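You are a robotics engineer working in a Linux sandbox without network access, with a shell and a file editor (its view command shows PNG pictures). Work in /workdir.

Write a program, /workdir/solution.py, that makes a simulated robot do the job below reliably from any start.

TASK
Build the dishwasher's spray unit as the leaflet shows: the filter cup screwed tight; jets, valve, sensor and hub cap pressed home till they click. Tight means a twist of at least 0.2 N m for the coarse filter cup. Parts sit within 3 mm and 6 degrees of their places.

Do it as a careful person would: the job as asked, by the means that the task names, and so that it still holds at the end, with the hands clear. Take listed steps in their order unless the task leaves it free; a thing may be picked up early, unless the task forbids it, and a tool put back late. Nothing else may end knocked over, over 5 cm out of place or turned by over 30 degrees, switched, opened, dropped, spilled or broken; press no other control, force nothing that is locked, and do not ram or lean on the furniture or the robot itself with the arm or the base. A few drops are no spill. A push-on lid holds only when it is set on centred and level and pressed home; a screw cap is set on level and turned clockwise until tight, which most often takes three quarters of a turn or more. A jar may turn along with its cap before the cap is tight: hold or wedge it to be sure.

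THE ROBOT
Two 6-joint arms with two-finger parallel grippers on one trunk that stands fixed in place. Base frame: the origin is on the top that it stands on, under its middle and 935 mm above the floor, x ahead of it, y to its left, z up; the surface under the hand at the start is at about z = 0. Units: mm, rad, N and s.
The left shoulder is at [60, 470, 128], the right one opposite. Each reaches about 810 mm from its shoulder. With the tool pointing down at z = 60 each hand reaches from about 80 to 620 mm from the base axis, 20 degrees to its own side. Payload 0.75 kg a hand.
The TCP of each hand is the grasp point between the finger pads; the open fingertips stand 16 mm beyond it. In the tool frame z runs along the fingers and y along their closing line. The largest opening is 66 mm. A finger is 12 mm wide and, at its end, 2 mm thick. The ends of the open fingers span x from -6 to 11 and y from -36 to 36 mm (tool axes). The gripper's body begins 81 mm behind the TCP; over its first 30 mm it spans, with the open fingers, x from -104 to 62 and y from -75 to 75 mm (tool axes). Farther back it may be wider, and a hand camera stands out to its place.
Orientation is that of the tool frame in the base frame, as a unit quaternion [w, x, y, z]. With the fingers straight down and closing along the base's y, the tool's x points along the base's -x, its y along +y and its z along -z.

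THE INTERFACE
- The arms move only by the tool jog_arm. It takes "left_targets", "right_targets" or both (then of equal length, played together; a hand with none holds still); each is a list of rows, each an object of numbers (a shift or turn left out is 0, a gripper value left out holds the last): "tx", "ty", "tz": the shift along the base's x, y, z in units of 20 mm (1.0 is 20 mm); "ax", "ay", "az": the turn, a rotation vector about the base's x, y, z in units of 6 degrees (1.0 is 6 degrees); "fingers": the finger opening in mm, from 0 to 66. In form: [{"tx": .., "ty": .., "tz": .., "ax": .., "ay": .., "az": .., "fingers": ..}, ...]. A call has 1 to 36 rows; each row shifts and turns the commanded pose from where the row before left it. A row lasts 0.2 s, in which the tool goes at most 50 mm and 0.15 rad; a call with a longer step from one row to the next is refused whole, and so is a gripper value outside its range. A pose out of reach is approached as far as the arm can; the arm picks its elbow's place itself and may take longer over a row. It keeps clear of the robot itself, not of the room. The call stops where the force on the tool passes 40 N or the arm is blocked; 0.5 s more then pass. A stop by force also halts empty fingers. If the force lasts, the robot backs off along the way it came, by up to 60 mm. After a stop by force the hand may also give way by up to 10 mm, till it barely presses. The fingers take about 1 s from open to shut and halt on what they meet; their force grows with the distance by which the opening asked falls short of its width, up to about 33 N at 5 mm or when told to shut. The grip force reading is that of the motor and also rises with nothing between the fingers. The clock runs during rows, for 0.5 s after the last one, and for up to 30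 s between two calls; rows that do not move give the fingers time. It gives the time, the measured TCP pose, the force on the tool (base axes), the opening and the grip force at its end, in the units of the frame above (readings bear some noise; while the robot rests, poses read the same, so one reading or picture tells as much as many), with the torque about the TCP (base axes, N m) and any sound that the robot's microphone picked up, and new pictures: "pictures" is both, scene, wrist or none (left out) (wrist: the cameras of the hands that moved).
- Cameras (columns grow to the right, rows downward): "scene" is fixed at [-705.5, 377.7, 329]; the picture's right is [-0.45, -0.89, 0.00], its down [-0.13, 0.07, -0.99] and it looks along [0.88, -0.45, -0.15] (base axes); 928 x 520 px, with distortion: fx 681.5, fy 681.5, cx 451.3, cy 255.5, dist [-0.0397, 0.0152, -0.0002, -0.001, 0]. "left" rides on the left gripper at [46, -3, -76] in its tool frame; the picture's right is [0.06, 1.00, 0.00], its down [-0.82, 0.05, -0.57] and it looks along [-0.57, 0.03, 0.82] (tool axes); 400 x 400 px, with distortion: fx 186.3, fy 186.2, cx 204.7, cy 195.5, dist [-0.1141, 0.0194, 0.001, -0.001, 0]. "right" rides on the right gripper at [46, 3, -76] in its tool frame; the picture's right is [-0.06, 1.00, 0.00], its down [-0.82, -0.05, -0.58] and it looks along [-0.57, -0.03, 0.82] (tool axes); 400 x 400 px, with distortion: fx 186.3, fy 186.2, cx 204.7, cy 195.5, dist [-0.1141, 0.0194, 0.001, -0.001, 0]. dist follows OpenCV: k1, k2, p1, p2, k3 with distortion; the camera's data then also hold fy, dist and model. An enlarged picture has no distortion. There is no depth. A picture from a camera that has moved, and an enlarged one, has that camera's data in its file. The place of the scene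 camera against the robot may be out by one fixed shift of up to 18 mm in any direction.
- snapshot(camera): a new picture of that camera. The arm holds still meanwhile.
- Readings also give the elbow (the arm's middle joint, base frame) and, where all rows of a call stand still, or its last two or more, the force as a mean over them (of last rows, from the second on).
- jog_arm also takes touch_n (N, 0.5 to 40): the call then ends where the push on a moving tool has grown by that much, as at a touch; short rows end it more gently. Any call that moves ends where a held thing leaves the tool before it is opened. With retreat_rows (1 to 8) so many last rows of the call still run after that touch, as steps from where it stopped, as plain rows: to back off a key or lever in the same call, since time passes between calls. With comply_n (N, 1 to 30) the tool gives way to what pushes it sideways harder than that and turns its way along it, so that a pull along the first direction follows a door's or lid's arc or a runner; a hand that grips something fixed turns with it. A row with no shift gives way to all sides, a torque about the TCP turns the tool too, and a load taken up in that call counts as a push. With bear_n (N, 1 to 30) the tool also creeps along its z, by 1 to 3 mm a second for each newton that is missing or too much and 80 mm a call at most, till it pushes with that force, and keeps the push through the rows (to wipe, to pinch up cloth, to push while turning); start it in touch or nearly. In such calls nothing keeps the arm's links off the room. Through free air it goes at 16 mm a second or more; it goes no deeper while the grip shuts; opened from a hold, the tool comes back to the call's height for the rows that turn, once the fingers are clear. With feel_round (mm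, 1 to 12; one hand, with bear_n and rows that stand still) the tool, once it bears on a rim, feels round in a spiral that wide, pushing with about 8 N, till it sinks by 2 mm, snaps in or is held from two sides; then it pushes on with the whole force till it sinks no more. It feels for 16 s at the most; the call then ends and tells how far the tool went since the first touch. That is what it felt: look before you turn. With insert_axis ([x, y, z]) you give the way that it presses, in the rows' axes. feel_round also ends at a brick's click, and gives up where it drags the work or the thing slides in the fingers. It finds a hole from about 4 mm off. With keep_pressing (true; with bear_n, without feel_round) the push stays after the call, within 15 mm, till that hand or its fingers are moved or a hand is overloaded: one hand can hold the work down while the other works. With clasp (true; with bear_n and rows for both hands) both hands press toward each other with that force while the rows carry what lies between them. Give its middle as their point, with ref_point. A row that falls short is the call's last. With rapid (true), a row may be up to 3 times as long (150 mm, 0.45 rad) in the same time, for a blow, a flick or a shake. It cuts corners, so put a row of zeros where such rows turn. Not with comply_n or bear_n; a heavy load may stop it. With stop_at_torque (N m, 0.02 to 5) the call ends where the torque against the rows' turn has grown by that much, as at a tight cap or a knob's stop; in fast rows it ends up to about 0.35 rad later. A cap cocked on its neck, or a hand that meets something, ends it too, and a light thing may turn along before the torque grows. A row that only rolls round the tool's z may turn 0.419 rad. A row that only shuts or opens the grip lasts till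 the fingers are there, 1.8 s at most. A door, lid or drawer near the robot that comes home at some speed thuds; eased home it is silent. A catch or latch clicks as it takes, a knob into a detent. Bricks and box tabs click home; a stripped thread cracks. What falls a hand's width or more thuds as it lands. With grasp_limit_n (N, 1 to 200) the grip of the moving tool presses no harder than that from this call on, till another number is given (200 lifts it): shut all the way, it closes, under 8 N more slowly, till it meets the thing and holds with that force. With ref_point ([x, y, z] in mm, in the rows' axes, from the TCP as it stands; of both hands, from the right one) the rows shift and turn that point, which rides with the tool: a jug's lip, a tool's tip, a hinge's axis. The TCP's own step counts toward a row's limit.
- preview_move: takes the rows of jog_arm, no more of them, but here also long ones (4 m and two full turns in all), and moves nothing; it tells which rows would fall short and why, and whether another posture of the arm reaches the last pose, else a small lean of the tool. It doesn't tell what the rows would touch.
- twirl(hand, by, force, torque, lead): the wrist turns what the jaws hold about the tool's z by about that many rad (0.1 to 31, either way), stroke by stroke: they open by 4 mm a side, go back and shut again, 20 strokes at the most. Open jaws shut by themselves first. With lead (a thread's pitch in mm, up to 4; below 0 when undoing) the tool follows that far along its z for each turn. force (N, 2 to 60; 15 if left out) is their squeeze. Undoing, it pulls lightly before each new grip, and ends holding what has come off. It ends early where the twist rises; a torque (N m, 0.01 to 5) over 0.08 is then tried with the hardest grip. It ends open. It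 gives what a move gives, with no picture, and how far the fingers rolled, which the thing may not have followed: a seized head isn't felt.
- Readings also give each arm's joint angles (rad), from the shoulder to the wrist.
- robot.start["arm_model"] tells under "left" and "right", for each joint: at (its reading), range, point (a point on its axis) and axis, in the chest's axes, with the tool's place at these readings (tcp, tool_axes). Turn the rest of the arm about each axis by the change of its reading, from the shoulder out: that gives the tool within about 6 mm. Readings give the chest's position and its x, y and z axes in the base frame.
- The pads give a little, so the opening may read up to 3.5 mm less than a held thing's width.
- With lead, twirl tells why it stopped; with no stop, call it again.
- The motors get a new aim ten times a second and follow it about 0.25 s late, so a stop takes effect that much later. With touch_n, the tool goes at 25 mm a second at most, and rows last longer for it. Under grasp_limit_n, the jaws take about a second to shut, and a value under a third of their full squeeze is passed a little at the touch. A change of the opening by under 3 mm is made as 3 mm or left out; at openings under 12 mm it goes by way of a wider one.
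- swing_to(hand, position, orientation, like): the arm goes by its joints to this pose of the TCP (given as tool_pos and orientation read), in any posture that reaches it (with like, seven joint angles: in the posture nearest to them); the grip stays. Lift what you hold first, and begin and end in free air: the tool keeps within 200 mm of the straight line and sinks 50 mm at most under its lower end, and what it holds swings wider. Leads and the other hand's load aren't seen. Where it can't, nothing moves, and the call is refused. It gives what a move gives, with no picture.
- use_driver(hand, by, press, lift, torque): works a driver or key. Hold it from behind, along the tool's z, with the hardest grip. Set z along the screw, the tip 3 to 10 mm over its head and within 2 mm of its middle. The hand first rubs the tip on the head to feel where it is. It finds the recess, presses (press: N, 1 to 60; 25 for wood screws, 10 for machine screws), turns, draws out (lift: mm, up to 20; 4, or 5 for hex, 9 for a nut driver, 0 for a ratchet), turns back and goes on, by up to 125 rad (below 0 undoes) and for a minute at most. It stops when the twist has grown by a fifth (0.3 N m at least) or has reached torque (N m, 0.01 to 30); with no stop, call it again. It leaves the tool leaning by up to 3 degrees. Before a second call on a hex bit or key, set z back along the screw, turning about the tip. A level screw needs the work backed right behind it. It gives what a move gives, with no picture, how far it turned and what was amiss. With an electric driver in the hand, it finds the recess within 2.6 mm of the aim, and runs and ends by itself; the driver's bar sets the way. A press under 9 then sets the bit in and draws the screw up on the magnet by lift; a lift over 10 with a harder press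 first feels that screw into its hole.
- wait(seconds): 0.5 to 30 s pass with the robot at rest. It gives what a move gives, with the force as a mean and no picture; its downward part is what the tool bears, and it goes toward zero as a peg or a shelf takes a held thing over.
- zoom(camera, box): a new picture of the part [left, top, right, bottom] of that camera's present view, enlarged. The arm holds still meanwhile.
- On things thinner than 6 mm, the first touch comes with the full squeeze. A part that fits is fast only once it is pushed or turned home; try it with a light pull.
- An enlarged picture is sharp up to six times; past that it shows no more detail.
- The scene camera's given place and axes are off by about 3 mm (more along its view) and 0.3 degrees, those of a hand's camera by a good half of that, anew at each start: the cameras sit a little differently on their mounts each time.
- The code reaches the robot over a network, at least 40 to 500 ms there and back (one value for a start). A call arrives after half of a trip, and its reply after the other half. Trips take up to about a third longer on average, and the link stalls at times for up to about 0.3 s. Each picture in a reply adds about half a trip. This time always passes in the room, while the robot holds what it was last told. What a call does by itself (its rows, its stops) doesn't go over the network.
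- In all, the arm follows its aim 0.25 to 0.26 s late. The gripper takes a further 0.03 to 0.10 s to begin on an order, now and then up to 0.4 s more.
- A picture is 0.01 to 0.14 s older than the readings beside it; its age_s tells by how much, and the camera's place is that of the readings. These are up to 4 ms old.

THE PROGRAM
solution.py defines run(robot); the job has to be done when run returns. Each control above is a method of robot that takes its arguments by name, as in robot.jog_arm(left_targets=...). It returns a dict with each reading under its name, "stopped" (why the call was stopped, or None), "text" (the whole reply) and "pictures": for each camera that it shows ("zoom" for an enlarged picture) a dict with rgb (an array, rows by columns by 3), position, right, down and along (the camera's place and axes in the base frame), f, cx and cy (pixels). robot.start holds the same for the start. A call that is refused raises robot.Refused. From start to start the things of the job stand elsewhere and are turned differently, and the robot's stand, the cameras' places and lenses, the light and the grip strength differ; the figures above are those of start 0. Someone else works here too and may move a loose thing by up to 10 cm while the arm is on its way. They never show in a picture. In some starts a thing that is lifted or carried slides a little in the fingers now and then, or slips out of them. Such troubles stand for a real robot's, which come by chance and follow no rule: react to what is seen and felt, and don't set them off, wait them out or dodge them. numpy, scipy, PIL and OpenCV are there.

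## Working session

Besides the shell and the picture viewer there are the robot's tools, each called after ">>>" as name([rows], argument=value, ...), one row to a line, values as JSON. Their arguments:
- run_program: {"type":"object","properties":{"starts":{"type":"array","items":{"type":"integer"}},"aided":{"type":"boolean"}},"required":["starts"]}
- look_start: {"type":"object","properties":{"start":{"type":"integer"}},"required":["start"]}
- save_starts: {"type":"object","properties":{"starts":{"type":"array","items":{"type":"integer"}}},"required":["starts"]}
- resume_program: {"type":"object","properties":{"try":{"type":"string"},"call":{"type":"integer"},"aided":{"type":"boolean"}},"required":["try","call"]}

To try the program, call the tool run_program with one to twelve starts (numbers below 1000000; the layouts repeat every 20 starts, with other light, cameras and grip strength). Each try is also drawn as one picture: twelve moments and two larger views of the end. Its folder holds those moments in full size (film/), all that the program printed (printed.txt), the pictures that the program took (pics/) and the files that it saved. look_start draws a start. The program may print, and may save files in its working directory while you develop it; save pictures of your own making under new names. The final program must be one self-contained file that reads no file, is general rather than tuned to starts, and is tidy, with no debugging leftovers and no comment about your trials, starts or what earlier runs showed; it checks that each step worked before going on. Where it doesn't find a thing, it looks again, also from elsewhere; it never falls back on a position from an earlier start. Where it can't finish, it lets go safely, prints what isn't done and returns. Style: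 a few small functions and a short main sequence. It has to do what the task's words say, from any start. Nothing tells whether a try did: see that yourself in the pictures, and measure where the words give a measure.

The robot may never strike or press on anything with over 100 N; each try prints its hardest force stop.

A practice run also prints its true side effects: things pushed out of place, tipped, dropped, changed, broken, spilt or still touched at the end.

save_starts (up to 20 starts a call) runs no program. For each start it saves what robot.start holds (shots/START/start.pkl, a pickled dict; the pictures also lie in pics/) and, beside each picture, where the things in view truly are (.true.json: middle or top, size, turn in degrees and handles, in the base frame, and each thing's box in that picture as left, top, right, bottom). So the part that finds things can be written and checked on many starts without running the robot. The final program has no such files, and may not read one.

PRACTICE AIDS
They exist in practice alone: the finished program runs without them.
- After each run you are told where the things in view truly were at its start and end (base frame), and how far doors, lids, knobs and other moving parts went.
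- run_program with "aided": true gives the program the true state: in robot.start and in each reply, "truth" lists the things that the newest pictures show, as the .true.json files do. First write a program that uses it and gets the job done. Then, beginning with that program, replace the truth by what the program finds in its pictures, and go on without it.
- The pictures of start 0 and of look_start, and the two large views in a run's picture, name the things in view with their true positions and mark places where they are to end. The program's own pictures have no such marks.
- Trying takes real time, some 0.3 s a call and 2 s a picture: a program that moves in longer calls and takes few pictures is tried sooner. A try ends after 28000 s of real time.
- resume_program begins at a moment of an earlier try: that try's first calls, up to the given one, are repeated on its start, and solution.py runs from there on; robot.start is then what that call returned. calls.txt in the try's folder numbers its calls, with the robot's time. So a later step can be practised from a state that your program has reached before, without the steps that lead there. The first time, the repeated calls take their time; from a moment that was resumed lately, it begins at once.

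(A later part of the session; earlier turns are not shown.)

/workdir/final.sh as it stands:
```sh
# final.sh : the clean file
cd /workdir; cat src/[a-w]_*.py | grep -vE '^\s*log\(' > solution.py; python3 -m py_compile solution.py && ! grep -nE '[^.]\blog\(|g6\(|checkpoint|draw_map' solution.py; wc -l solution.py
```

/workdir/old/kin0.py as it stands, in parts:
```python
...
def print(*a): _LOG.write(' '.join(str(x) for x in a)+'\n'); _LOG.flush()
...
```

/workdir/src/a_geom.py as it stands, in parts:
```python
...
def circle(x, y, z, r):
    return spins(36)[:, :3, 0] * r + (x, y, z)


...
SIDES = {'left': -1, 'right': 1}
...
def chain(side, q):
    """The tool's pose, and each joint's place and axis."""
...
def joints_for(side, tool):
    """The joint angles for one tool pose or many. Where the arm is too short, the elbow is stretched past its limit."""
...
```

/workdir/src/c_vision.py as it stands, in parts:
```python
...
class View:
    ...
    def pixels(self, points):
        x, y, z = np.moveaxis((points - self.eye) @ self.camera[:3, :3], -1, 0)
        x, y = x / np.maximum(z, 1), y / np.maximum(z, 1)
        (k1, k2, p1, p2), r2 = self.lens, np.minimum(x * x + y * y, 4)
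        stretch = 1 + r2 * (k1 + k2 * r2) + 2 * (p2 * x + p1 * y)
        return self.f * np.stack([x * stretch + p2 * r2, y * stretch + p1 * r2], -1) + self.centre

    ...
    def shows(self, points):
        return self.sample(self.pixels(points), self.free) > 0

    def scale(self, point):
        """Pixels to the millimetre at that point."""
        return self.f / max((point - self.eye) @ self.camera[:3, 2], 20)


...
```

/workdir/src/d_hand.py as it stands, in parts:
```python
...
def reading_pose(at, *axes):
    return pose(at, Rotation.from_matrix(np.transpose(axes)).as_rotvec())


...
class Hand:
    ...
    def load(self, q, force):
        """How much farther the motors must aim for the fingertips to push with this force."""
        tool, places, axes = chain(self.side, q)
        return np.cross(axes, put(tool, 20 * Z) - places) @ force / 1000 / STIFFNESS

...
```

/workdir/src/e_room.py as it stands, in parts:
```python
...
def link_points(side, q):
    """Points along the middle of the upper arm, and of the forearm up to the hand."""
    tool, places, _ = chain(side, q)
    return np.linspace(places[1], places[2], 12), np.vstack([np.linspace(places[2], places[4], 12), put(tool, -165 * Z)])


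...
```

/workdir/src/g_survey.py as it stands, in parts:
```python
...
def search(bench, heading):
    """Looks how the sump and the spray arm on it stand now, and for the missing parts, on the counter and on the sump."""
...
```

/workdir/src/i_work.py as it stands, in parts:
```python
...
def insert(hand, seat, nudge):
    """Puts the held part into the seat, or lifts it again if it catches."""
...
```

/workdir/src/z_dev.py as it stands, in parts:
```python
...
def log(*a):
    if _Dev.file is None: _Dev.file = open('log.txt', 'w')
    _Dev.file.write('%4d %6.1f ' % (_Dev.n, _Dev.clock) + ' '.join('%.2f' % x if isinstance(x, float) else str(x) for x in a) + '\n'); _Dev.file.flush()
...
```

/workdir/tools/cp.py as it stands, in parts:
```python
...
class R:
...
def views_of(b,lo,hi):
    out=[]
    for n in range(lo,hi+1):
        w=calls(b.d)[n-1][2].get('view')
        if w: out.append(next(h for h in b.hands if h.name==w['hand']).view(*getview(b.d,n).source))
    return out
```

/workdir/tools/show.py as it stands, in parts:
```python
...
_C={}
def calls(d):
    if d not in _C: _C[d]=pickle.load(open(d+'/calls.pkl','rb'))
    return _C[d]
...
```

View /workdir/runs/037_start82/film.png

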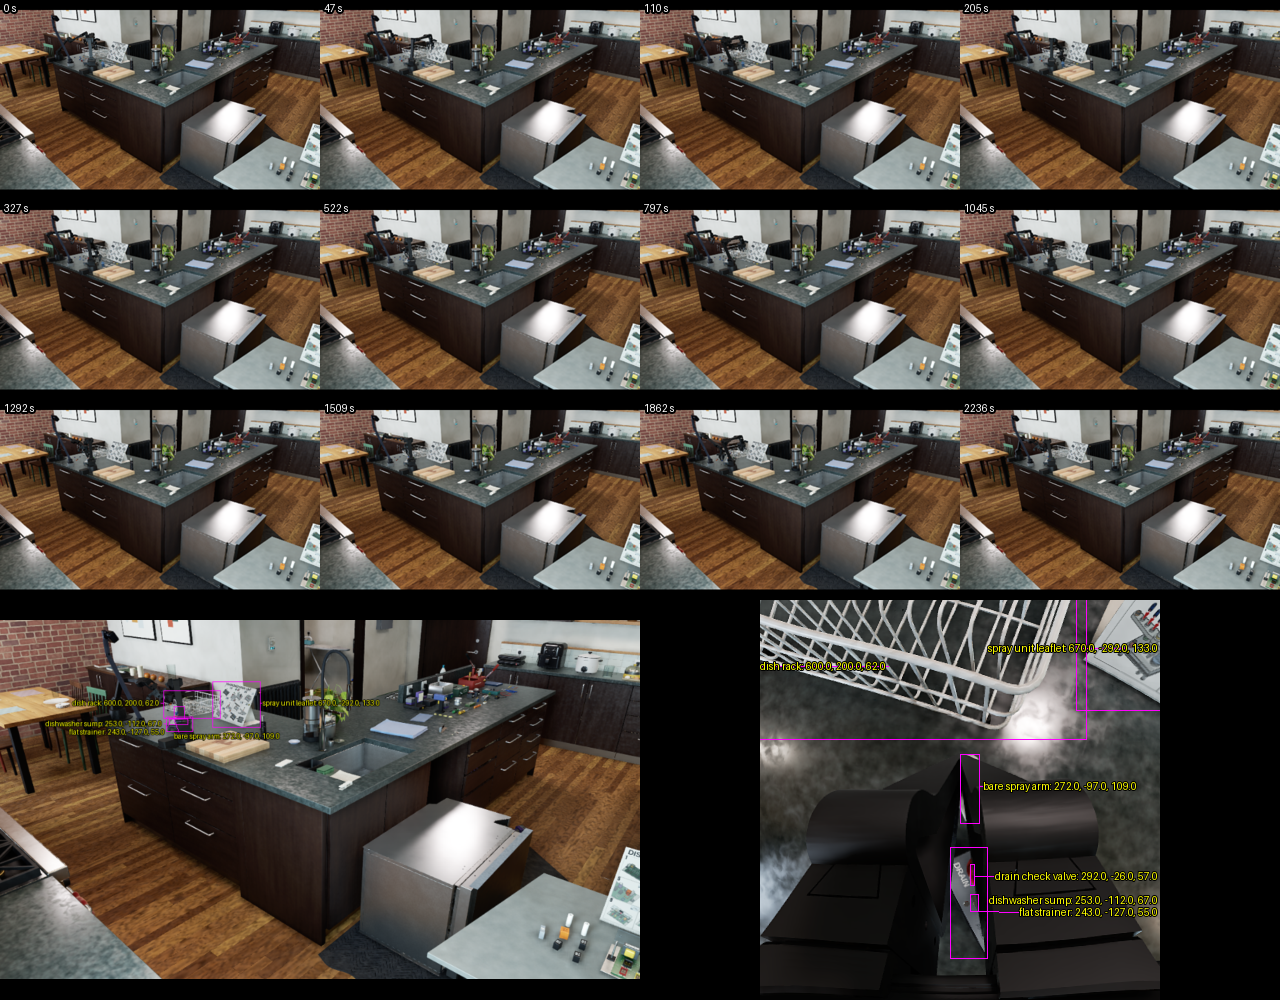

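View /workdir/runs/037_start85/film.png

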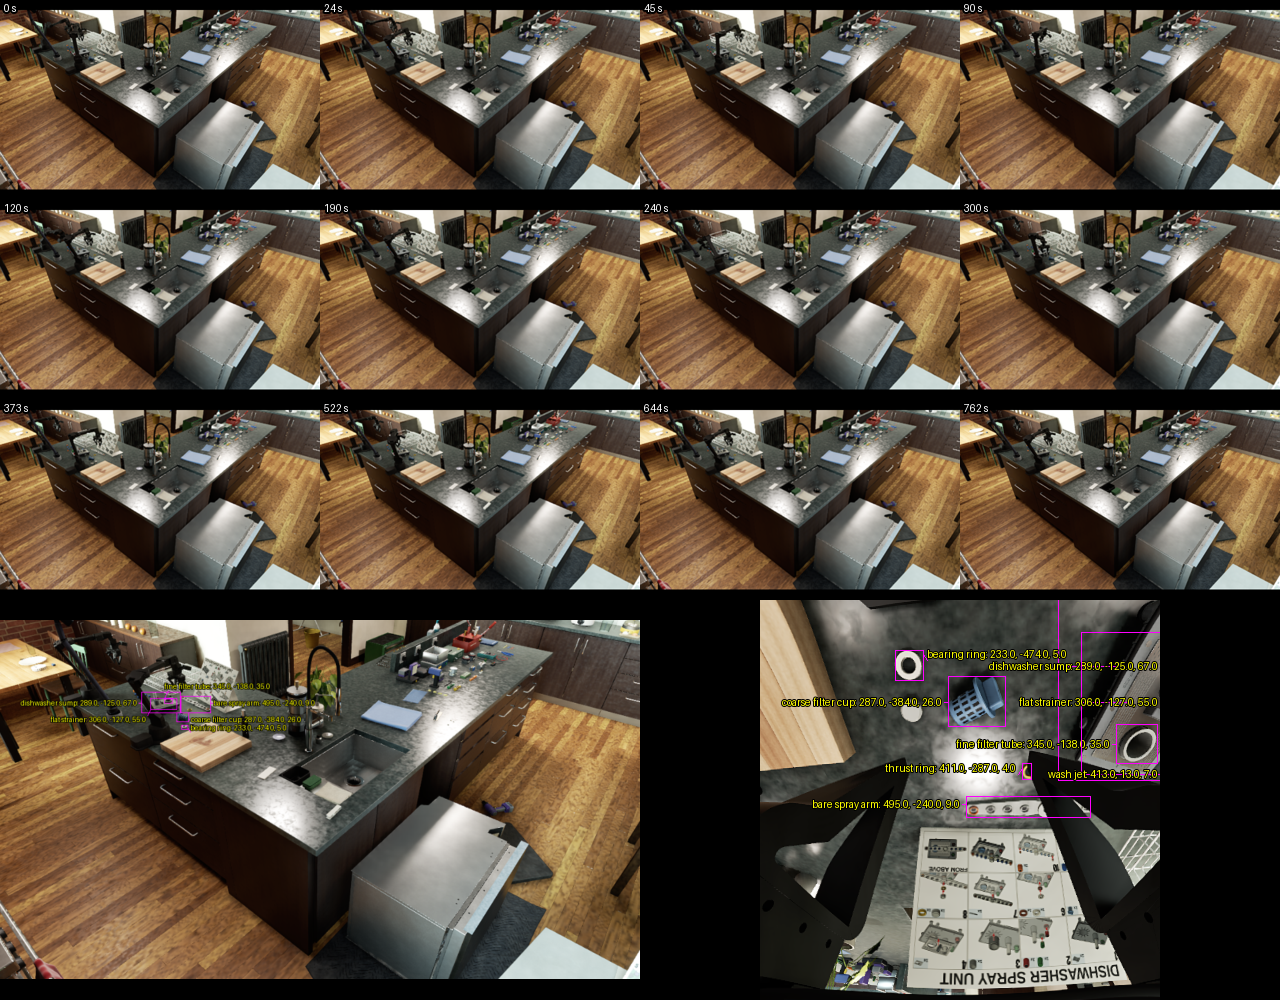

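```bash
cd /workdir; ls runs/037_start82; ls runs/037_start82/pics | tail -5; tail -3 runs/037_start82/calls.txt | cut -c1-300; cat runs/037_start82/pics/$(ls runs/037_start82/pics | grep json | tail -1)
```

```text
calls.txt
film
film.png
pics
printed.txt
solution.py
973_zoom.png
992_zoom.json
992_zoom.png
998_zoom.json
998_zoom.png
1006 2233.0 s jog_arm
1007 2234.2 s jog_arm
1008 2235.4 s jog_arm
{"position": [334.2, 272.7, 72.8], "right": [0.5572, -0.8292, 0.0438], "down": [-0.1084, -0.0204, 0.9939], "along": [-0.8233, -0.5585, -0.1013], "f": 1077.4, "cx": 221.5, "cy": 350.4, "age_s": 0.053}
```

```bash
cd /workdir && awk '$1>=830' runs/037_start82/calls.txt | awk '{printf "%s:%s%s ", $1, int($2), substr($4,1,2)}' | fold -w 220; echo; python3 - <<'E'
import json,glob,re,numpy as np
np.set_printoptions(precision=2,suppress=True)
F=sorted(glob.glob('runs/037_start82/pics/*.json'),key=lambda f:int(re.search(r'/(\d+)_[a-z]+.json',f)[1]))
for f in F:
    n=int(re.search(r'/(\d+)_[a-z]+.json',f)[1])
    j=json.load(open(f))
    if n>800 and j['position'][2]<280: print(f.split('/')[-1][:-5],np.round(j['position']).astype(int),np.round(j['along'],1),end='; ')
E
echo; grep -E "plan drive|prop" runs/031_start62/log.txt | tail -12 | cut -c1-120
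```

```text
830:1775jo 831:1777jo 832:1779jo 833:1779zo 834:1788jo 835:1789zo 836:1791jo 837:1794jo 838:1795jo 839:1798jo 840:1803jo 841:1810jo 842:1810zo 843:1830jo 844:1834jo 845:1834zo 846:1836jo 847:1839jo 848:1840jo 849:1842jo 
850:1842zo 851:1853jo 852:1853zo 853:1856jo 854:1857jo 855:1860jo 856:1861jo 857:1864jo 858:1870jo 859:1877jo 860:1877zo 861:1879jo 862:1881jo 863:1883jo 864:1884jo 865:1887jo 866:1887zo 867:1894jo 868:1898jo 869:1899sn 
870:1899zo 871:1901jo 872:1904jo 873:1905jo 874:1907jo 875:1909jo 876:1915jo 877:1915zo 878:1916sn 879:1916zo 880:1919jo 881:1922jo 882:1923jo 883:1924jo 884:1926jo 885:1927jo 886:1928jo 887:1930jo 888:1931jo 889:1934jo 
890:1937jo 891:1944jo 892:1950jo 893:1950zo 894:1952jo 895:1955jo 896:1956jo 897:1958jo 898:1960jo 899:1960zo 900:1965jo 901:1968jo 902:1968sn 903:1969zo 904:1971jo 905:1973jo 906:1976jo 907:1981jo 908:1981zo 909:1981sn 
910:1982zo 911:1985jo 912:1986jo 913:1988jo 914:1990jo 915:1991jo 916:1994jo 917:1995jo 918:1997jo 919:1998jo 920:1999jo 921:2001jo 922:2002jo 923:2003jo 924:2006jo 925:2009jo 926:2014jo 927:2023jo 928:2025jo 929:2025zo 
930:2027jo 931:2030jo 932:2031jo 933:2033jo 934:2035jo 935:2035zo 936:2042jo 937:2049jo 938:2049sn 939:2050zo 940:2051jo 941:2054jo 942:2056jo 943:2058jo 944:2068jo 945:2070jo 946:2072jo 947:2073jo 948:2074sw 949:2083jo 
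950:2086jo 951:2093jo 952:2100jo 953:2102jo 954:2104jo 955:2106jo 956:2108jo 957:2115jo 958:2136jo 959:2137zo 960:2139jo 961:2142jo 962:2143jo 963:2144jo 964:2147jo 965:2147zo 966:2162jo 967:2169jo 968:2169sn 969:2169zo 
970:2171jo 971:2174jo 972:2176jo 973:2178jo 974:2188jo 975:2191jo 976:2192zo 977:2192sn 978:2192zo 979:2193zo 980:2196jo 981:2197jo 982:2199jo 983:2202jo 984:2203jo 985:2205jo 986:2206jo 987:2206zo 988:2207sn 989:2207zo 
990:2211jo 991:2212jo 992:2214jo 993:2215jo 994:2216sw 995:2219jo 996:2220jo 997:2221jo 998:2222jo 999:2223sw 1000:2225jo 1001:2227jo 1002:2228jo 1003:2229jo 1004:2230jo 1005:2231jo 1006:2233jo 1007:2234jo 1008:2235jo 
804_zoom [260 343  81] [ 0.9 -0.  -0.3]; 812_zoom [261 344  78] [ 0.9 -0.  -0.3]; 815_right [358  27 267] [ 0.  0. -1.]; 816_zoom [358  27 267] [ 0.  0. -1.]; 832_zoom [392 327 123] [-0.6 -0.  -0.8]; 838_zoom [395 329 123] [-0.6 -0.  -0.8]; 840_zoom [135 175 127] [ 0.3 -0.5 -0.8]; 848_zoom [195  58  81] [-0.5  0.8 -0.3]; 855_zoom [197  58  82] [-0.5  0.8 -0.3]; 858_left [379  10 264] [-0.1  0.2 -1. ]; 859_zoom [379  10 264] [-0.1  0.2 -1. ]; 866_zoom [ 192 -118  252] [ 0.2 -0.2 -1. ]; 867_right [ 192 -118  252] [ 0.2 -0.2 -1. ]; 868_zoom [ 192 -118  252] [ 0.2 -0.2 -1. ]; 887_zoom [238 355 127] [ 0.5  0.  -0.8]; 894_zoom [234 358 127] [ 0.5  0.  -0.8]; 896_zoom [135 172 130] [ 0.3 -0.5 -0.8]; 903_zoom [195  56  80] [-0.5  0.8 -0.3]; 906_zoom [125 175 130] [ 0.3 -0.5 -0.8]; 911_zoom [128 177 128] [ 0.3 -0.5 -0.8]; 913_zoom [210  72 132] [ 0.4  0.3 -0.9]; 922_zoom [155  51  82] [ 0.8  0.5 -0.3]; 928_zoom [158  53  82] [ 0.8  0.5 -0.3]; 931_left [381  11 262] [-0.1  0.2 -1. ]; 932_zoom [381  11 262] [-0.1  0.2 -1. ]; 939_zoom [200 -99 255] [ 0.3 -0.1 -1. ]; 940_right [200 -99 255] [ 0.3 -0.1 -1. ]; 941_zoom [200 -99 256] [ 0.3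 -0.1 -1. ]; 955_zoom [119 145  69] [ 0.8  0.6 -0.2]; 962_zoom [120 138  70] [ 0.8  0.6 -0.2]; 965_right [ 146 -245  243] [ 0.3  0.5 -0.8]; 966_zoom [ 146 -245  243] [ 0.3  0.5 -0.8]; 971_zoom [390  58 270] [-0.  -0.2 -1. ]; 972_left [390  58 270] [-0.  -0.2 -1. ]; 973_zoom [390  58 270] [-0.  -0.2 -1. ]; 992_zoom [334 274  76] [-0.8 -0.6 -0.1]; 998_zoom [334 273  73] [-0.8 -0.6 -0.1]; 1023_zoom [334 272  73] [-0.8 -0.6 -0.1]; 1029_zoom [335 272  74] [-0.8 -0.6 -0.1]; 1041_zoom [ 170 -178  256] [-0.  -0.1 -1. ]; 1042_left [ 170 -178  256] [-0.  -0.1 -1. ]; 1043_zoom [ 171 -178  256] [-0.  -0.1 -1. ]; 1044_zoom [ 171 -178  256] [-0.  -0.1 -1. ]; 1052_zoom [ 172 -175  220] [-0.  -0.1 -1. ]; 1053_left [ 172 -175  220] [-0.  -0.1 -1. ]; 1054_zoom [ 172 -175  220] [-0.  -0.1 -1. ]; 
 693 1539.3 prop right [ 0.4 -0.9 -0.8 -0.1 -0.1 -0.4]
 773 1757.1 prop left [-1.   1.3 -1.6  0.3  0.1 -0.1]
 842 1964.1 prop left [-0.4  0.2 -0.2  0.2  0.  -0.2]
 860 1996.5 plan drive jet 3.35 (200,180,-149) > L45 > seat-155
 863 2010.7 plan drive jet 3.36 (201,178,30) > L45 > seat-155
 871 2031.0 plan drive jet 1.74 L44 > seat-155
 878 2050.0 prop right [ 0.1 -0.1  0.6  0.1 -0.  -0.1]
 900 2088.1 plan drive jet 11.26 (245,225,-59) > L90 > (155,135,-59) > R52 > seat155
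 909 2121.2 plan drive jet 11.02 L90 > (155,135,-59) > R52 > seat155
 948 2193.3 plan drive jet 3.76 (158,133,-62) > R52 > seat155
 957 2228.5 plan drive jet 2.47 R52 > seat155
 967 2252.2 prop left [-1.  -0.7 -0.2 -0.2  0.1 -0.2]
```

```bash
cd /workdir; for r in 64:370 67:137 71:461 72:220 75:291 78:515 70:107; do echo "## $r"; awk -v n=${r#*:} '$1>=n' runs/036_start${r%:*}/log.txt | grep -E "\.cand|DROPPED| see |TROUBLE" | grep -v False | awk '!/\.cand/ || $(NF-5)+0>=0 {print}' | tr -s ' ' | sed -E 's/^ ?([0-9]+) [0-9.]+ /\1 /; s/\[ /[/; s/ True//' | cut -c1-70 | head -24 | paste -sd';' | cut -c1-1300; done
```

```text
## 64:370
370 DROPPED at [341.8 -257.4 117.9];370 TROUBLE forced drop of bearing ring;408 .cand bearing ring 62.41 0.60 [347.3 -289.4 5. ];408 .cand bearing ring 25.15 0.55 [734.1 -529.7 5.1];408 .cand bearing ring 21.98 0.52 [733.8 -530.5 5.1];410 see bearing ring 0.28 347 [-0. -0. 0. 0. 0. 0.];410 TROUBLE the bearing ring is not where it was;446 .cand bearing ring 30.31 0.41 [569.8 -3.9 5. ];446 .cand bearing ring 21.95 0.36 [255.4 -105. 50. ];448 see sump 0.81 128 [-0.5 0.4 -0.3 0.1 -0. -0. ];450 TROUBLE the bearing ring is not to be found;488 see sump 0.84 128 [0.2 -0.1 -0.5 0.1 -0. -0. ];490 TROUBLE the bearing ring is not to be found;526 .cand bearing ring 75.01 0.58 [351.7 -292.2 5. ];528 see bearing ring 0.27 354 [0.3 -0.1 0.1 0. -0. -0. ];528 TROUBLE the bearing ring is not where it was;564 .cand bearing ring 22.91 0.53 [726.3 -535.2 5.1];564 .cand bearing ring 63.29 0.61 [346.4 -289.7 5. ];567 see bearing ring 0.11 374 [-0. 0. 0. 0. -0. 0.];567 TROUBLE the bearing ring is not where it was;603 .cand bearing ring 31.33 0.41 [568.5 -2.3 5. ];603 .cand bearing ring 31.32 0.39 [571.2 -11.1 5. ];603 .cand bearing ring 22.07 0.40 [255.3 -104.9 50.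 ];605 see sump 0.83 129 [0.2 0.2 -0.4 0.1 -0. 0. ]
## 67:137
137 DROPPED at [291.5 -167.6 98.7];137 TROUBLE forced drop of filter tube;175 .cand filter tube 21.84 0.41 [494. -215.7 23.5];175 .cand filter tube 32.12 0.28 [316.6 -485.6 23.5];175 .cand filter tube 23.78 0.27 [338.6 -470.7 23.5];175 .cand filter tube 12.50 0.30 [247.4 -62.4 68.5];175 .cand filter tube 12.39 0.30 [254.9 -161.2 68.5];175 .cand filter tube 14.30 0.28 [254.9 -161.2 68.5];175 TROUBLE the filter tube is not to be found;211 .cand filter tube 27.19 0.46 [637.8 -451.1 23.5];211 .cand filter tube 23.88 0.32 [343.2 -416.5 23.4];211 .cand filter tube 26.84 0.26 [324.3 -455.1 23.5];213 see filter tube 0.22 400 [-0. 0. -0. -0. -0. 0.];213 TROUBLE the filter tube is not where it was;249 .cand filter tube 37.88 0.37 [545.1 -12.9 23.5];249 .cand filter tube 18.70 0.40 [636.8 457. 23.6];249 .cand filter tube 19.55 0.38 [532.3 -17.6 23.5];249 .cand filter tube 18.03 0.27 [258.5 -156.8 68.5];249 .cand filter tube 13.00 0.21 [239.8 -72.8 68.5];249 .cand filter tube 11.59 0.28 [315.7 -160.2 68.5];251 see sump 0.81 205 [0.4 -0.8 -0.5 -0. -0. -0.1];253 TROUBLE the filter tube is not to be found;289 .cand filter tube 16.43 0.41 [480.1 -83.5 23.5];289 .cand filter tube 29.66 0.26 [315.2 -486.1 23.5]
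## 71:461
461 TROUBLE stopped in row 6 (right hand): the held thing left the too;498 .cand spray arm 17.90 0.43 [532.1 -242.5 9.2];498 .cand spray arm 10.40 0.36 [507.6 530. 9.1];498 .cand spray arm 10.40 0.36 [507.5 529.9 9.1];498 .cand spray arm 10.24 0.34 [472.2 555.8 9.1];498 .cand spray arm 10.24 0.34 [472.2 555.8 9.1];498 .cand spray arm 12.62 0.30 [413.4 555.3 9.2];498 .cand spray arm 12.62 0.30 [431. 555.7 9.2];501 see drive jet 0.76 134 [0. 0. 0. 0. 0. -0.];507 see drive jet 0.79 79;509 see drive jet 0.80 78;516 see spray arm 0.16 229 [0.1 -0.2 -0. -0. -0. 0. ];516 TROUBLE the spray arm is not where it was;552 .cand spray arm 13.02 0.41 [531.4 -237.6 9.1];552 .cand spray arm 13.02 0.41 [531.5 -237.6 9.1];552 .cand spray arm 10.90 0.33 [353.6 541.4 9.1];552 .cand spray arm 10.08 0.31 [351.8 541.3 9.1];552 .cand spray arm 10.90 0.30 [351.8 541.2 9.2];552 .cand spray arm 10.33 0.30 [414.8 544.9 9.2];552 .cand spray arm 10.08 0.29 [340.6 541.6 9.1];552 .cand spray arm 10.33 0.27 [428.7 537.8 9.2];554 see sump 0.77 125 [0.8 1.2 -0.1 0.1 0. 0.2];559 see drive jet 0.79 134 [-0. 0. 0. 0. 0. -0.];565 see drive jet 0.79 79
## 72:220
220 DROPPED at [350. -189.8 169.2];220 TROUBLE forced drop of strainer;258 .cand strainer 35.20 0.43 [552.3 -281.4 10.5];258 .cand strainer 41.02 0.36 [343.3 -300.7 10.5];258 .cand strainer 33.64 0.33 [554.7 -444.4 10.5];258 .cand strainer 36.50 0.18 [401. -712.3 10.5];258 TROUBLE no way to take the strainer to its place;294 TROUBLE no way to take the strainer to its place;330 TROUBLE no way to take the strainer to its place;366 TROUBLE no way to take the strainer to its place;402 TROUBLE no way to take the strainer to its place;438 TROUBLE no way to take the strainer to its place;474 TROUBLE no way to take the strainer to its place
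## 75:291
291 DROPPED at [306.7 -234.8 140.7];291 TROUBLE forced drop of strainer;329 .cand strainer 41.60 0.39 [261.9 -216.2 10.5];329 .cand strainer 45.01 0.35 [302. -192.8 10.5];329 .cand strainer 30.21 0.32 [346.3 -219.7 10.5];329 .cand strainer 26.13 0.31 [265.7 -242.3 10.5];329 .cand strainer 30.70 0.25 [257.8 -205.7 55.5];329 TROUBLE the strainer is not to be found;365 .cand strainer 37.28 0.48 [334.5 -280.4 10.5];365 .cand strainer 33.66 0.47 [331.8 -188.7 10.4];365 .cand strainer 40.68 0.37 [334. -179.2 10.5];365 .cand strainer 40.39 0.36 [260.3 -206.6 10.5];367 see strainer 0.18 198 [-0.3 0.2 -0. -0. 0. -0.3];367 TROUBLE the strainer is not where it was;403 .cand strainer 39.98 0.48 [343.1 -273.2 10.6];403 .cand strainer 40.49 0.38 [284.2 -209.6 10.5];403 .cand strainer 36.00 0.34 [347.5 -210.2 10.5];405 see strainer 0.21 206 [-0.1 -0.3 -0. -0. -0. 0.3];405 TROUBLE the strainer is not where it was;441 .cand strainer 34.79 0.33 [284.8 -257.1 10.5];441 .cand strainer 33.82 0.29 [272.5 -225.7 10.5];441 .cand strainer 35.57 0.30 [348. -276.5 10.5];441 .cand strainer 32.66 0.17 [409.5 -705.2 10.5];441 .cand strainer 23.31 0.23 [251.8 -206.1 55.5]
## 78:515
515 DROPPED at [247.9 -132.7 168.6];515 TROUBLE forced drop of thrust ring;553 .cand thrust ring 7.73 0.63 [347.1 -260.2 4. ];553 .cand thrust ring 6.64 0.63 [347.1 -260.2 4. ];553 .cand thrust ring 9.93 0.56 [347.2 -260.2 4. ];555 see thrust ring 0.36 326 [-0. -0. 0. 0. 0. -0.];555 TROUBLE the thrust ring is not where it was;591 .cand thrust ring 14.01 0.53 [346.7 -260.7 4. ];591 .cand thrust ring 8.95 0.51 [345.3 -258.8 4. ];593 see thrust ring 0.30 316 [-0. -0. 0. 0. 0. -0.];593 TROUBLE the thrust ring is not where it was;629 .cand thrust ring 14.80 0.57 [345.9 -259. 4. ];631 see thrust ring 0.40 328 [0. 0. 0.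 -0. 0. 0.];631 TROUBLE the thrust ring is not where it was;667 .cand thrust ring 11.04 0.64 [349. -258.3 4. ];667 .cand thrust ring 9.27 0.64 [349. -258.4 4. ];667 .cand thrust ring 11.58 0.60 [349. -258.3 4. ];669 see thrust ring 0.26 312 [0. 0. 0. -0. -0. -0.];669 TROUBLE the thrust ring is not where it was;705 .cand thrust ring 6.85 0.60 [346.4 -259.4 4. ];705 .cand thrust ring 9.45 0.55 [346.4 -259.3 4. ];705 .cand thrust ring 6.81 0.55 [346.3 -259.2 4. ];707 see thrust ring 0.39 333 [0. 0. 0. -0. 0. 0.];707 TROUBLE the thrust ring is not where it was
## 70:107
107 DROPPED at [160.5 -171.9 94.8];107 TROUBLE forced drop of valve;145 .cand valve 80.19 0.87 [55. -12.8 10. ];146 TROUBLE stopped in row 15 (right hand): the arm was blocked (arm n;187 see valve 0.89 69 [0. 0. -0. 0. -0. 0.];192 TROUBLE the fingers do not get round the valve;196 TROUBLE the left hand did not arrive;237 TROUBLE the right hand did not arrive;278 see valve 0.79 72 [-0. -0. -0. 0. -0. 0.];283 TROUBLE the fingers do not get round the valve;287 TROUBLE the left hand did not arrive;328 see valve 0.78 73 [-0. -0. -0. 0. -0. 0.];333 TROUBLE the fingers do not get round the valve
```

```bash
cd /workdir && cat tools/show.py && python3 - <<'E'
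import sys; sys.path.insert(0,'tools')
from cp import *
rows=[]
for run,lo,hi,p in (('036_start64',371,410,(345,-292,10)),('036_start78',516,555,(349,-255,12)),('036_start71',462,500,(532,-242,15)),('036_start72',221,258,None),('036_start75',292,329,(334,-239,36)),('036_start67',138,175,None)):
    b=load(run,hi); V=views_of(b,lo,hi)
    if p is None:
        import re
        l=[x for x in open(b.d+'/log.txt') if 'DROPPED' in x][-1]; p=np.array(re.search(r'\[(.*)\]',l)[1].split(),float); p[2]=25
    p=np.array(p,float); V=[v for v in V if v.shows(p[None]+circle(0,0,0,35)).mean()>.8]; V.sort(key=lambda v:norm(v.eye-p))
    ims=[]
    for v in (V[:2]*2)[:2]:
        s=int((110 if run[-2:] in('64','78') else 280)*v.scale(p)); ims.append(cv2.resize(cv2.getRectSubPix(np.ascontiguousarray(v.source[0]['rgb'][...,::-1]),(s,s),tuple(map(float,v.pixels(p)))),(210,210),interpolation=cv2.INTER_CUBIC))
    rows.append(np.vstack(ims))
cv2.imwrite('tmp/a.png',np.hstack(rows))
E
```

```text
"""show.py RUN n n ... : montage of logged views with their fits -> tmp/a.png"""
import sys,glob,pickle
sys.path.insert(0,'/workdir/tools'); from mont import mont
for f in sorted(glob.glob('/workdir/src/[a-w]_*.py')): exec(compile(open(f).read(),f,'exec'))
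np.set_printoptions(precision=2,suppress=True,linewidth=200)
SH={s.name:s for s in list(globals().values()) if isinstance(s,Shape)}
def rundir(r): return sorted(glob.glob('/workdir/runs/%s'%r) or glob.glob('/workdir/runs/*_start%s'%r))[-1]
_C={}
def calls(d):
    if d not in _C: _C[d]=pickle.load(open(d+'/calls.pkl','rb'))
    return _C[d]
def getview(d,n):
    w=calls(d)[n-1][2]['view']; p=dict(w['pic']); p['rgb']=cv2.imread(d+'/v%04d.png'%n)[...,::-1]
    v=View(p,w['camera'],[put(w['tool'],b) for b in finger_blinds(w['op'])]); v.tool=w['tool']; v.w=w; v.raw=p['rgb']; v.source=(p,w['q'],w['op']); return v
def draw(view,things,k=1,others=()):
    im=cv2.resize(np.ascontiguousarray(view.raw[...,::-1]),None,fx=k,fy=k,interpolation=cv2.INTER_CUBIC)
    for t in things:
        P,N,_=edges(view,t,others)
        for u in (view.pixels(put(t.pose,P))+.5)*k-.5: cv2.circle(im,tuple((u*16).round().astype(int).tolist()),8,(255,0,255),-1,cv2.LINE_AA,4)
    return im
if __name__=='__main__':
    ims=[];lab=[];k=1
    for a in sys.argv[1:]:
        if a.startswith('k='): k=float(a[2:]); continue
        if a.endswith(':'): d=rundir(a[:-1]); continue
        lo,hi=(a.split('-')*2)[:2]
        for n in range(int(lo),min(int(hi),len(calls(d)))+1):
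            if 'view' not in calls(d)[n-1][2]: continue
            v=getview(d,n); best={}
            for f in v.w['fits']:
                key=(f[0],tuple((f[4][:3,3]/40).round()))
                if key not in best or f[5]>=best[key][5]-.02 or f is v.w['fits'][-1]: best[key]=f
            ims.append(draw(v,[Thing(SH[f[0]],f[4]) for f in best.values() if f[5]>.3 or len(best)<4],k,[Thing(SH[a],b) for f in v.w['fits'][-1:] for a,b in f[7]])); lab.append('%s:%d '%(d.split('start')[-1],n)+' '.join('%.2f'%f[5] for f in list(best.values())[:5]))
    cv2.imwrite('/workdir/tmp/a.png',mont(ims,min(len(ims),int(4.01/k)),labels=lab))
```

View /workdir/tmp/a.png

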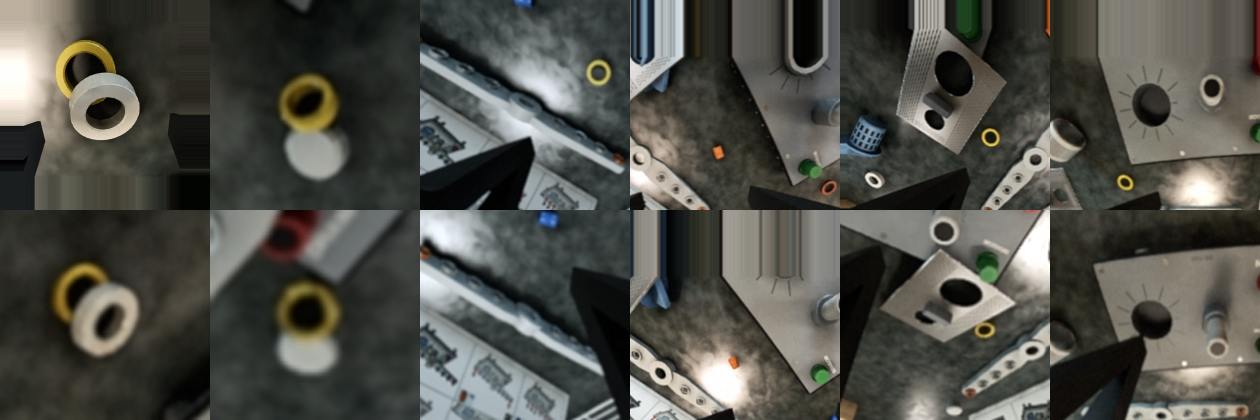

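```bash
cd /workdir && cat > tools/armgap.py <<'E'
import sys,json,re; sys.path.insert(0,'/workdir/tools')
from cp import *
from scipy.spatial.distance import cdist
def lines(side,q):
    u,f=link_points(side,q); T=chain(side,q)[0]
    return dict(u=np.linspace(u[0],u[-1],30),f=np.linspace(f[0],f[-2],30),h=np.linspace(f[-2],T[:3,3],20))
def gapq(ql,qr):
    A,B=lines(-1,ql),lines(1,qr); return min((cdist(A[a],B[b]).min(),a+b) for a in A for b in B)
if __name__=='__main__':
  for d in sorted(sum((glob.glob('/workdir/runs/'+g) for g in sys.argv[1:]),[])):
    r={}; R=[]
    for n,c in enumerate(calls(d),1):
        r.update(c[2])
        if c[0]=='snapshot' and n>75 and 'left_joint angles' in r and 'right_joint angles' in r: R.append((*gapq(*(np.delete(r[h+'_joint angles'],2) for h in SIDES)),n,r['left_tool_pos'][1]-r['right_tool_pos'][1]))
    R.sort(); print(d[-11:],' '.join('%d%s@%d(%d)'%x for x in R[:4]),[l.split()[0] for l in open(d+'/log.txt') if 'arrive' in l or 'clear way' in l]); show._C.clear()
E
python3 tools/armgap.py '028*' '030*' '031*' '036_start6[5689]' '036_start77'; python3 - <<'E'
import sys,json,re; sys.path.insert(0,'/workdir/tools')
from armgap import *
b=load('031_start62',100)
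def q_of(f,h):
    j=json.load(open('runs/037_start82/pics/'+f)); T=reading_pose(*(j[k] for k in ('position','right','down','along')))@inv(h.mount); print(f,T[:3,3],T[:3,2]); return joints_for(h.side,T)
import os
print([f for f in os.listdir('runs/037_start82/pics') if re.match(r'10[3-5].*json',f)])
f=[f for f in os.listdir('runs/037_start82/pics') if re.match(r'103._right.json',f)][0]
print(gapq(q_of('1053_left.json',b.hands[0]),q_of(f,b.hands[1])))
print(gapq(q_of('972_left.json',b.hands[0]),q_of('965_right.json',b.hands[1])))
E
```

```text
028_start36 210hh@701(207) 214hh@565(245) 215hh@647(216) 217hh@530(251) []
028_start37 210hh@695(202) 211hh@515(207) 219hh@796(213) 225hh@743(237) []
028_start38 201hh@798(202) 211hh@653(208) 239hh@750(237) 240hh@700(237) []
028_start39 130ff@600(272) 203hh@790(206) 210hh@846(216) 213hh@712(244) []
028_start40 321hh@385(318) 374hh@115(369) 404hh@87(381) 480hh@231(478) []
028_start41 168ff@716(-6) 189ff@619(17) 199hh@584(15) 216hh@753(-3) []
028_start42 325hh@273(320) 382hh@130(377) 478hh@361(477) 480hh@469(479) []
028_start43 208hh@698(171) 212hh@854(171) 232fh@787(184) 239hh@739(197) ['402', '442']
028_start44 193hh@704(193) 200hh@739(201) 237hh@569(237) 237hh@658(239) []
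028_start45 208hh@602(67) 211hh@513(66) 224hh@550(73) 244hh@660(79) []
028_start46 185hh@911(-130) 213hh@870(159) 230hh@817(184) 235ff@684(190) []
028_start47 193hh@870(190) 196hh@946(196) 225hh@742(226) 226hh@706(223) ['225']
030_start48 206hh@1048(202) 228hh@1509(239) 229hh@1453(240) 229hh@1499(240) []
030_start49 199hh@957(43) 199hh@970(47) 200hh@932(42) 200hh@909(41) ['1260', '1260', '1260', '1260', '1260', '1260']
030_start50 355hh@106(315) 482hh@347(481) 483hh@383(481) 483hh@311(482) []
030_start51 203hh@1540(203) 203hh@1565(203) 205hh@1576(205) 206fh@1596(209) []
030_start52 374fh@135(375) 376hh@125(369) 383fh@133(373) 396hh@127(393) []
030_start53 197hh@930(196) 198hh@943(198) 199hh@1314(200) 202hh@958(201) ['1426']
030_start54 196hf@1217(265) 199hh@1314(200) 201hh@1323(201) 202hh@1436(200) ['137', '202', '268']
030_start55 176hf@2348(-69) 177hf@2372(-67) 181ff@2595(-120) 199ff@2033(-82) []
030_start56 394hh@300(394) 394hh@187(394) 395hh@473(396) 395fh@314(408) []
030_start57 205hh@870(198) 210hh@796(206) 210hh@821(205) 211hh@856(206) []
030_start58 203hh@1227(201) 207hh@1029(206) 211hh@958(209) 212hh@936(209) []
030_start59 207hh@1116(208) 240hh@1079(242) 247hh@1043(250) 262hf@913(283) []
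031_start48 197hf@473(259) 206hh@735(202) 212hh@681(209) 230hh@630(241) []
031_start49 199hh@611(42) 199hh@627(44) 220hh@642(-44) 221hh@802(-36) []
031_start50 192fh@572(-17) 206hh@774(-5) 216hh@512(20) 218hh@674(-12) ['735']
031_start52 203hh@691(201) 206hh@844(200) 210hh@659(210) 211hh@676(210) []
031_start53 197hh@693(196) 199hh@743(200) 233hh@653(232) 237hh@612(237) []
031_start54 202hh@798(203) 205hh@633(203) 219hh@759(232) 235hh@688(233) []
031_start56 210hh@705(207) 213hh@558(242) 216hh@649(216) 216hh@521(251) []
031_start59 129hf@563(271) 205hh@738(206) 211hh@797(216) 214hh@665(244) []
031_start60 195hh@755(193) 201hh@793(199) 217hh@705(223) 237hh@658(236) []
031_start61 146fh@722(25) 147fh@753(29) 163ff@835(-21) 205hh@890(30) []
031_start62 202fh@487(201) 206hh@845(136) 213hh@582(159) 231hh@540(179) ['671', '696']
031_start63 210hh@627(171) 212hh@782(176) 231fh@713(188) 238hh@662(197) []
036_start65 205hh@787(63) 210hh@693(65) 223hh@728(69) 248hh@887(81) []
036_start66 202hh@831(133) 212hh@955(145) 228ff@755(180) 231hh@921(167) ['154']
036_start68 145hf@819(-244) 160hf@800(-244) 207hh@759(203) 209hh@938(208) []
036_start69 183fh@753(38) 194hh@909(40) 196hf@962(-46) 211hf@999(-46) []
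036_start77 207hh@749(198) 211hh@572(207) 242hh@624(237) 252hh@800(243) []
['1044_zoom.json', '1032_right.json', '1041_zoom.json', '1043_zoom.json', '105_zoom.json', '1033_zoom.json', '1042_left.json', '1052_zoom.json', '1053_left.json', '1054_zoom.json']
1053_left.json [ 174.68 -192.75  131.87] [ 0.26 -0.63 -0.73]
1032_right.json [366.18  26.58 194.91] [ 0.53  0.24 -0.81]
(np.float64(133.74889990121864), 'ff')
972_left.json [386.09  32.74 183.44] [ 0.   -0.74 -0.67]
965_right.json [ 167.1  -200.41  167.72] [ 0.04  0.01 -1.  ]
(np.float64(320.2536807702236), 'hh')
```

```bash
cd /workdir && ./rg 031_start62 650 730 'push|lower|above|see |in hand|disc|grip|close' 120 | head -40; ./rg 031_start50 715 750 'push|lower|above|see |in hand|disc|grip|close' 120 | head -20; python3 - <<'E'
import sys,json,re,os; sys.path.insert(0,'/workdir/tools')
from armgap import *
b=load('031_start62',100)
F=sorted([f for f in os.listdir('runs/037_start82/pics') if re.match(r'\d+_(left|right).json',f)],key=lambda f:int(f.split('_')[0]))
for f in F[-9:]:
    h=b.hands['right' in f]; j=json.load(open('runs/037_start82/pics/'+f)); T=reading_pose(*(j[k] for k in ('position','right','down','along')))@inv(h.mount); print(f,T[:3,3],T[:3,2])
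E
```

```text
650 * jog_arm heard: snap
654 FITTED wash jet True 0.68 93 [-0.3 0.7 -0.4 2.3 1.1 0 ] guide 0.63 72 [-1.9 0.1 -0.6]
655 === step cpu 150
655 plan wash jet 8.71 (353,323,171) > L52 > seat85
661 at grasp [-0.1 0.1 0 -0.1 0.2 0.1]
664 plan wash jet 5.79 L52 > seat85
671 prop right [0.5 -0.1 -0.6 0 -0.1 0 ]
671 TROUBLE no clear way for the left hand
676 set down [0.5 0 0.3 0.1 -0.1 0 ]
679 === step cpu 164
679 plan wash jet 8.44 (353,324,172) > L52 > seat85
683 at grasp [0.7 0 -0.2 0 0.1 0 ]
686 plan wash jet 5.86 L52 > seat85
693 prop right [0.4 -0.9 -0.8 -0.1 -0.1 -0.4]
696 TROUBLE the left hand did not arrive
704 set down [1.3 -0.4 0.6 -0.1 -0.3 -0.1]
729 * jog_arm heard: snap
733 FITTED wash jet True 0.64 105 [0.6 -0.1 -0.3 0 -1.8 0 ] guide 0.72 100 [0.3 0.9 -0.4]
734 === step cpu 213
734 plan wash jet 4.30 (45,131,132) > L45 > seat-50
735 TROUBLE no clear way for the left hand
737 === step cpu 218
737 plan wash jet 8.30 (45,131,132) > L45 > seat-50
739 plan wash jet 11.59 (46,131,-45) > L90 > (335,270,-90) > L45 > seat-50
746 at grasp [0.9 0.9 -0.3 0.2 -0.3 0 ]
749 plan wash jet 11.32 L90 > (335,270,-90) > L45 > seat-50
867_right.json [ 210.75 -142.81  167.58] [ 0.4  -0.68 -0.62]
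931_left.json [374.5   27.56 173.32] [-0.07 -0.36 -0.93]
940_right.json [ 227.24 -114.88  171.07] [ 0.64 -0.47 -0.61]
965_right.json [ 167.1  -200.41  167.72] [ 0.04  0.01 -1.  ]
972_left.json [386.09  32.74 183.44] [ 0.   -0.74 -0.67]
1001_right.json [365.9   23.63 193.22] [ 0.53  0.24 -0.81]
1032_right.json [366.18  26.58 194.91] [ 0.53  0.24 -0.81]
1042_left.json [ 172.21 -194.99  166.83] [ 0.25 -0.63 -0.74]
1053_left.json [ 174.68 -192.75  131.87] [ 0.26 -0.63 -0.73]
```

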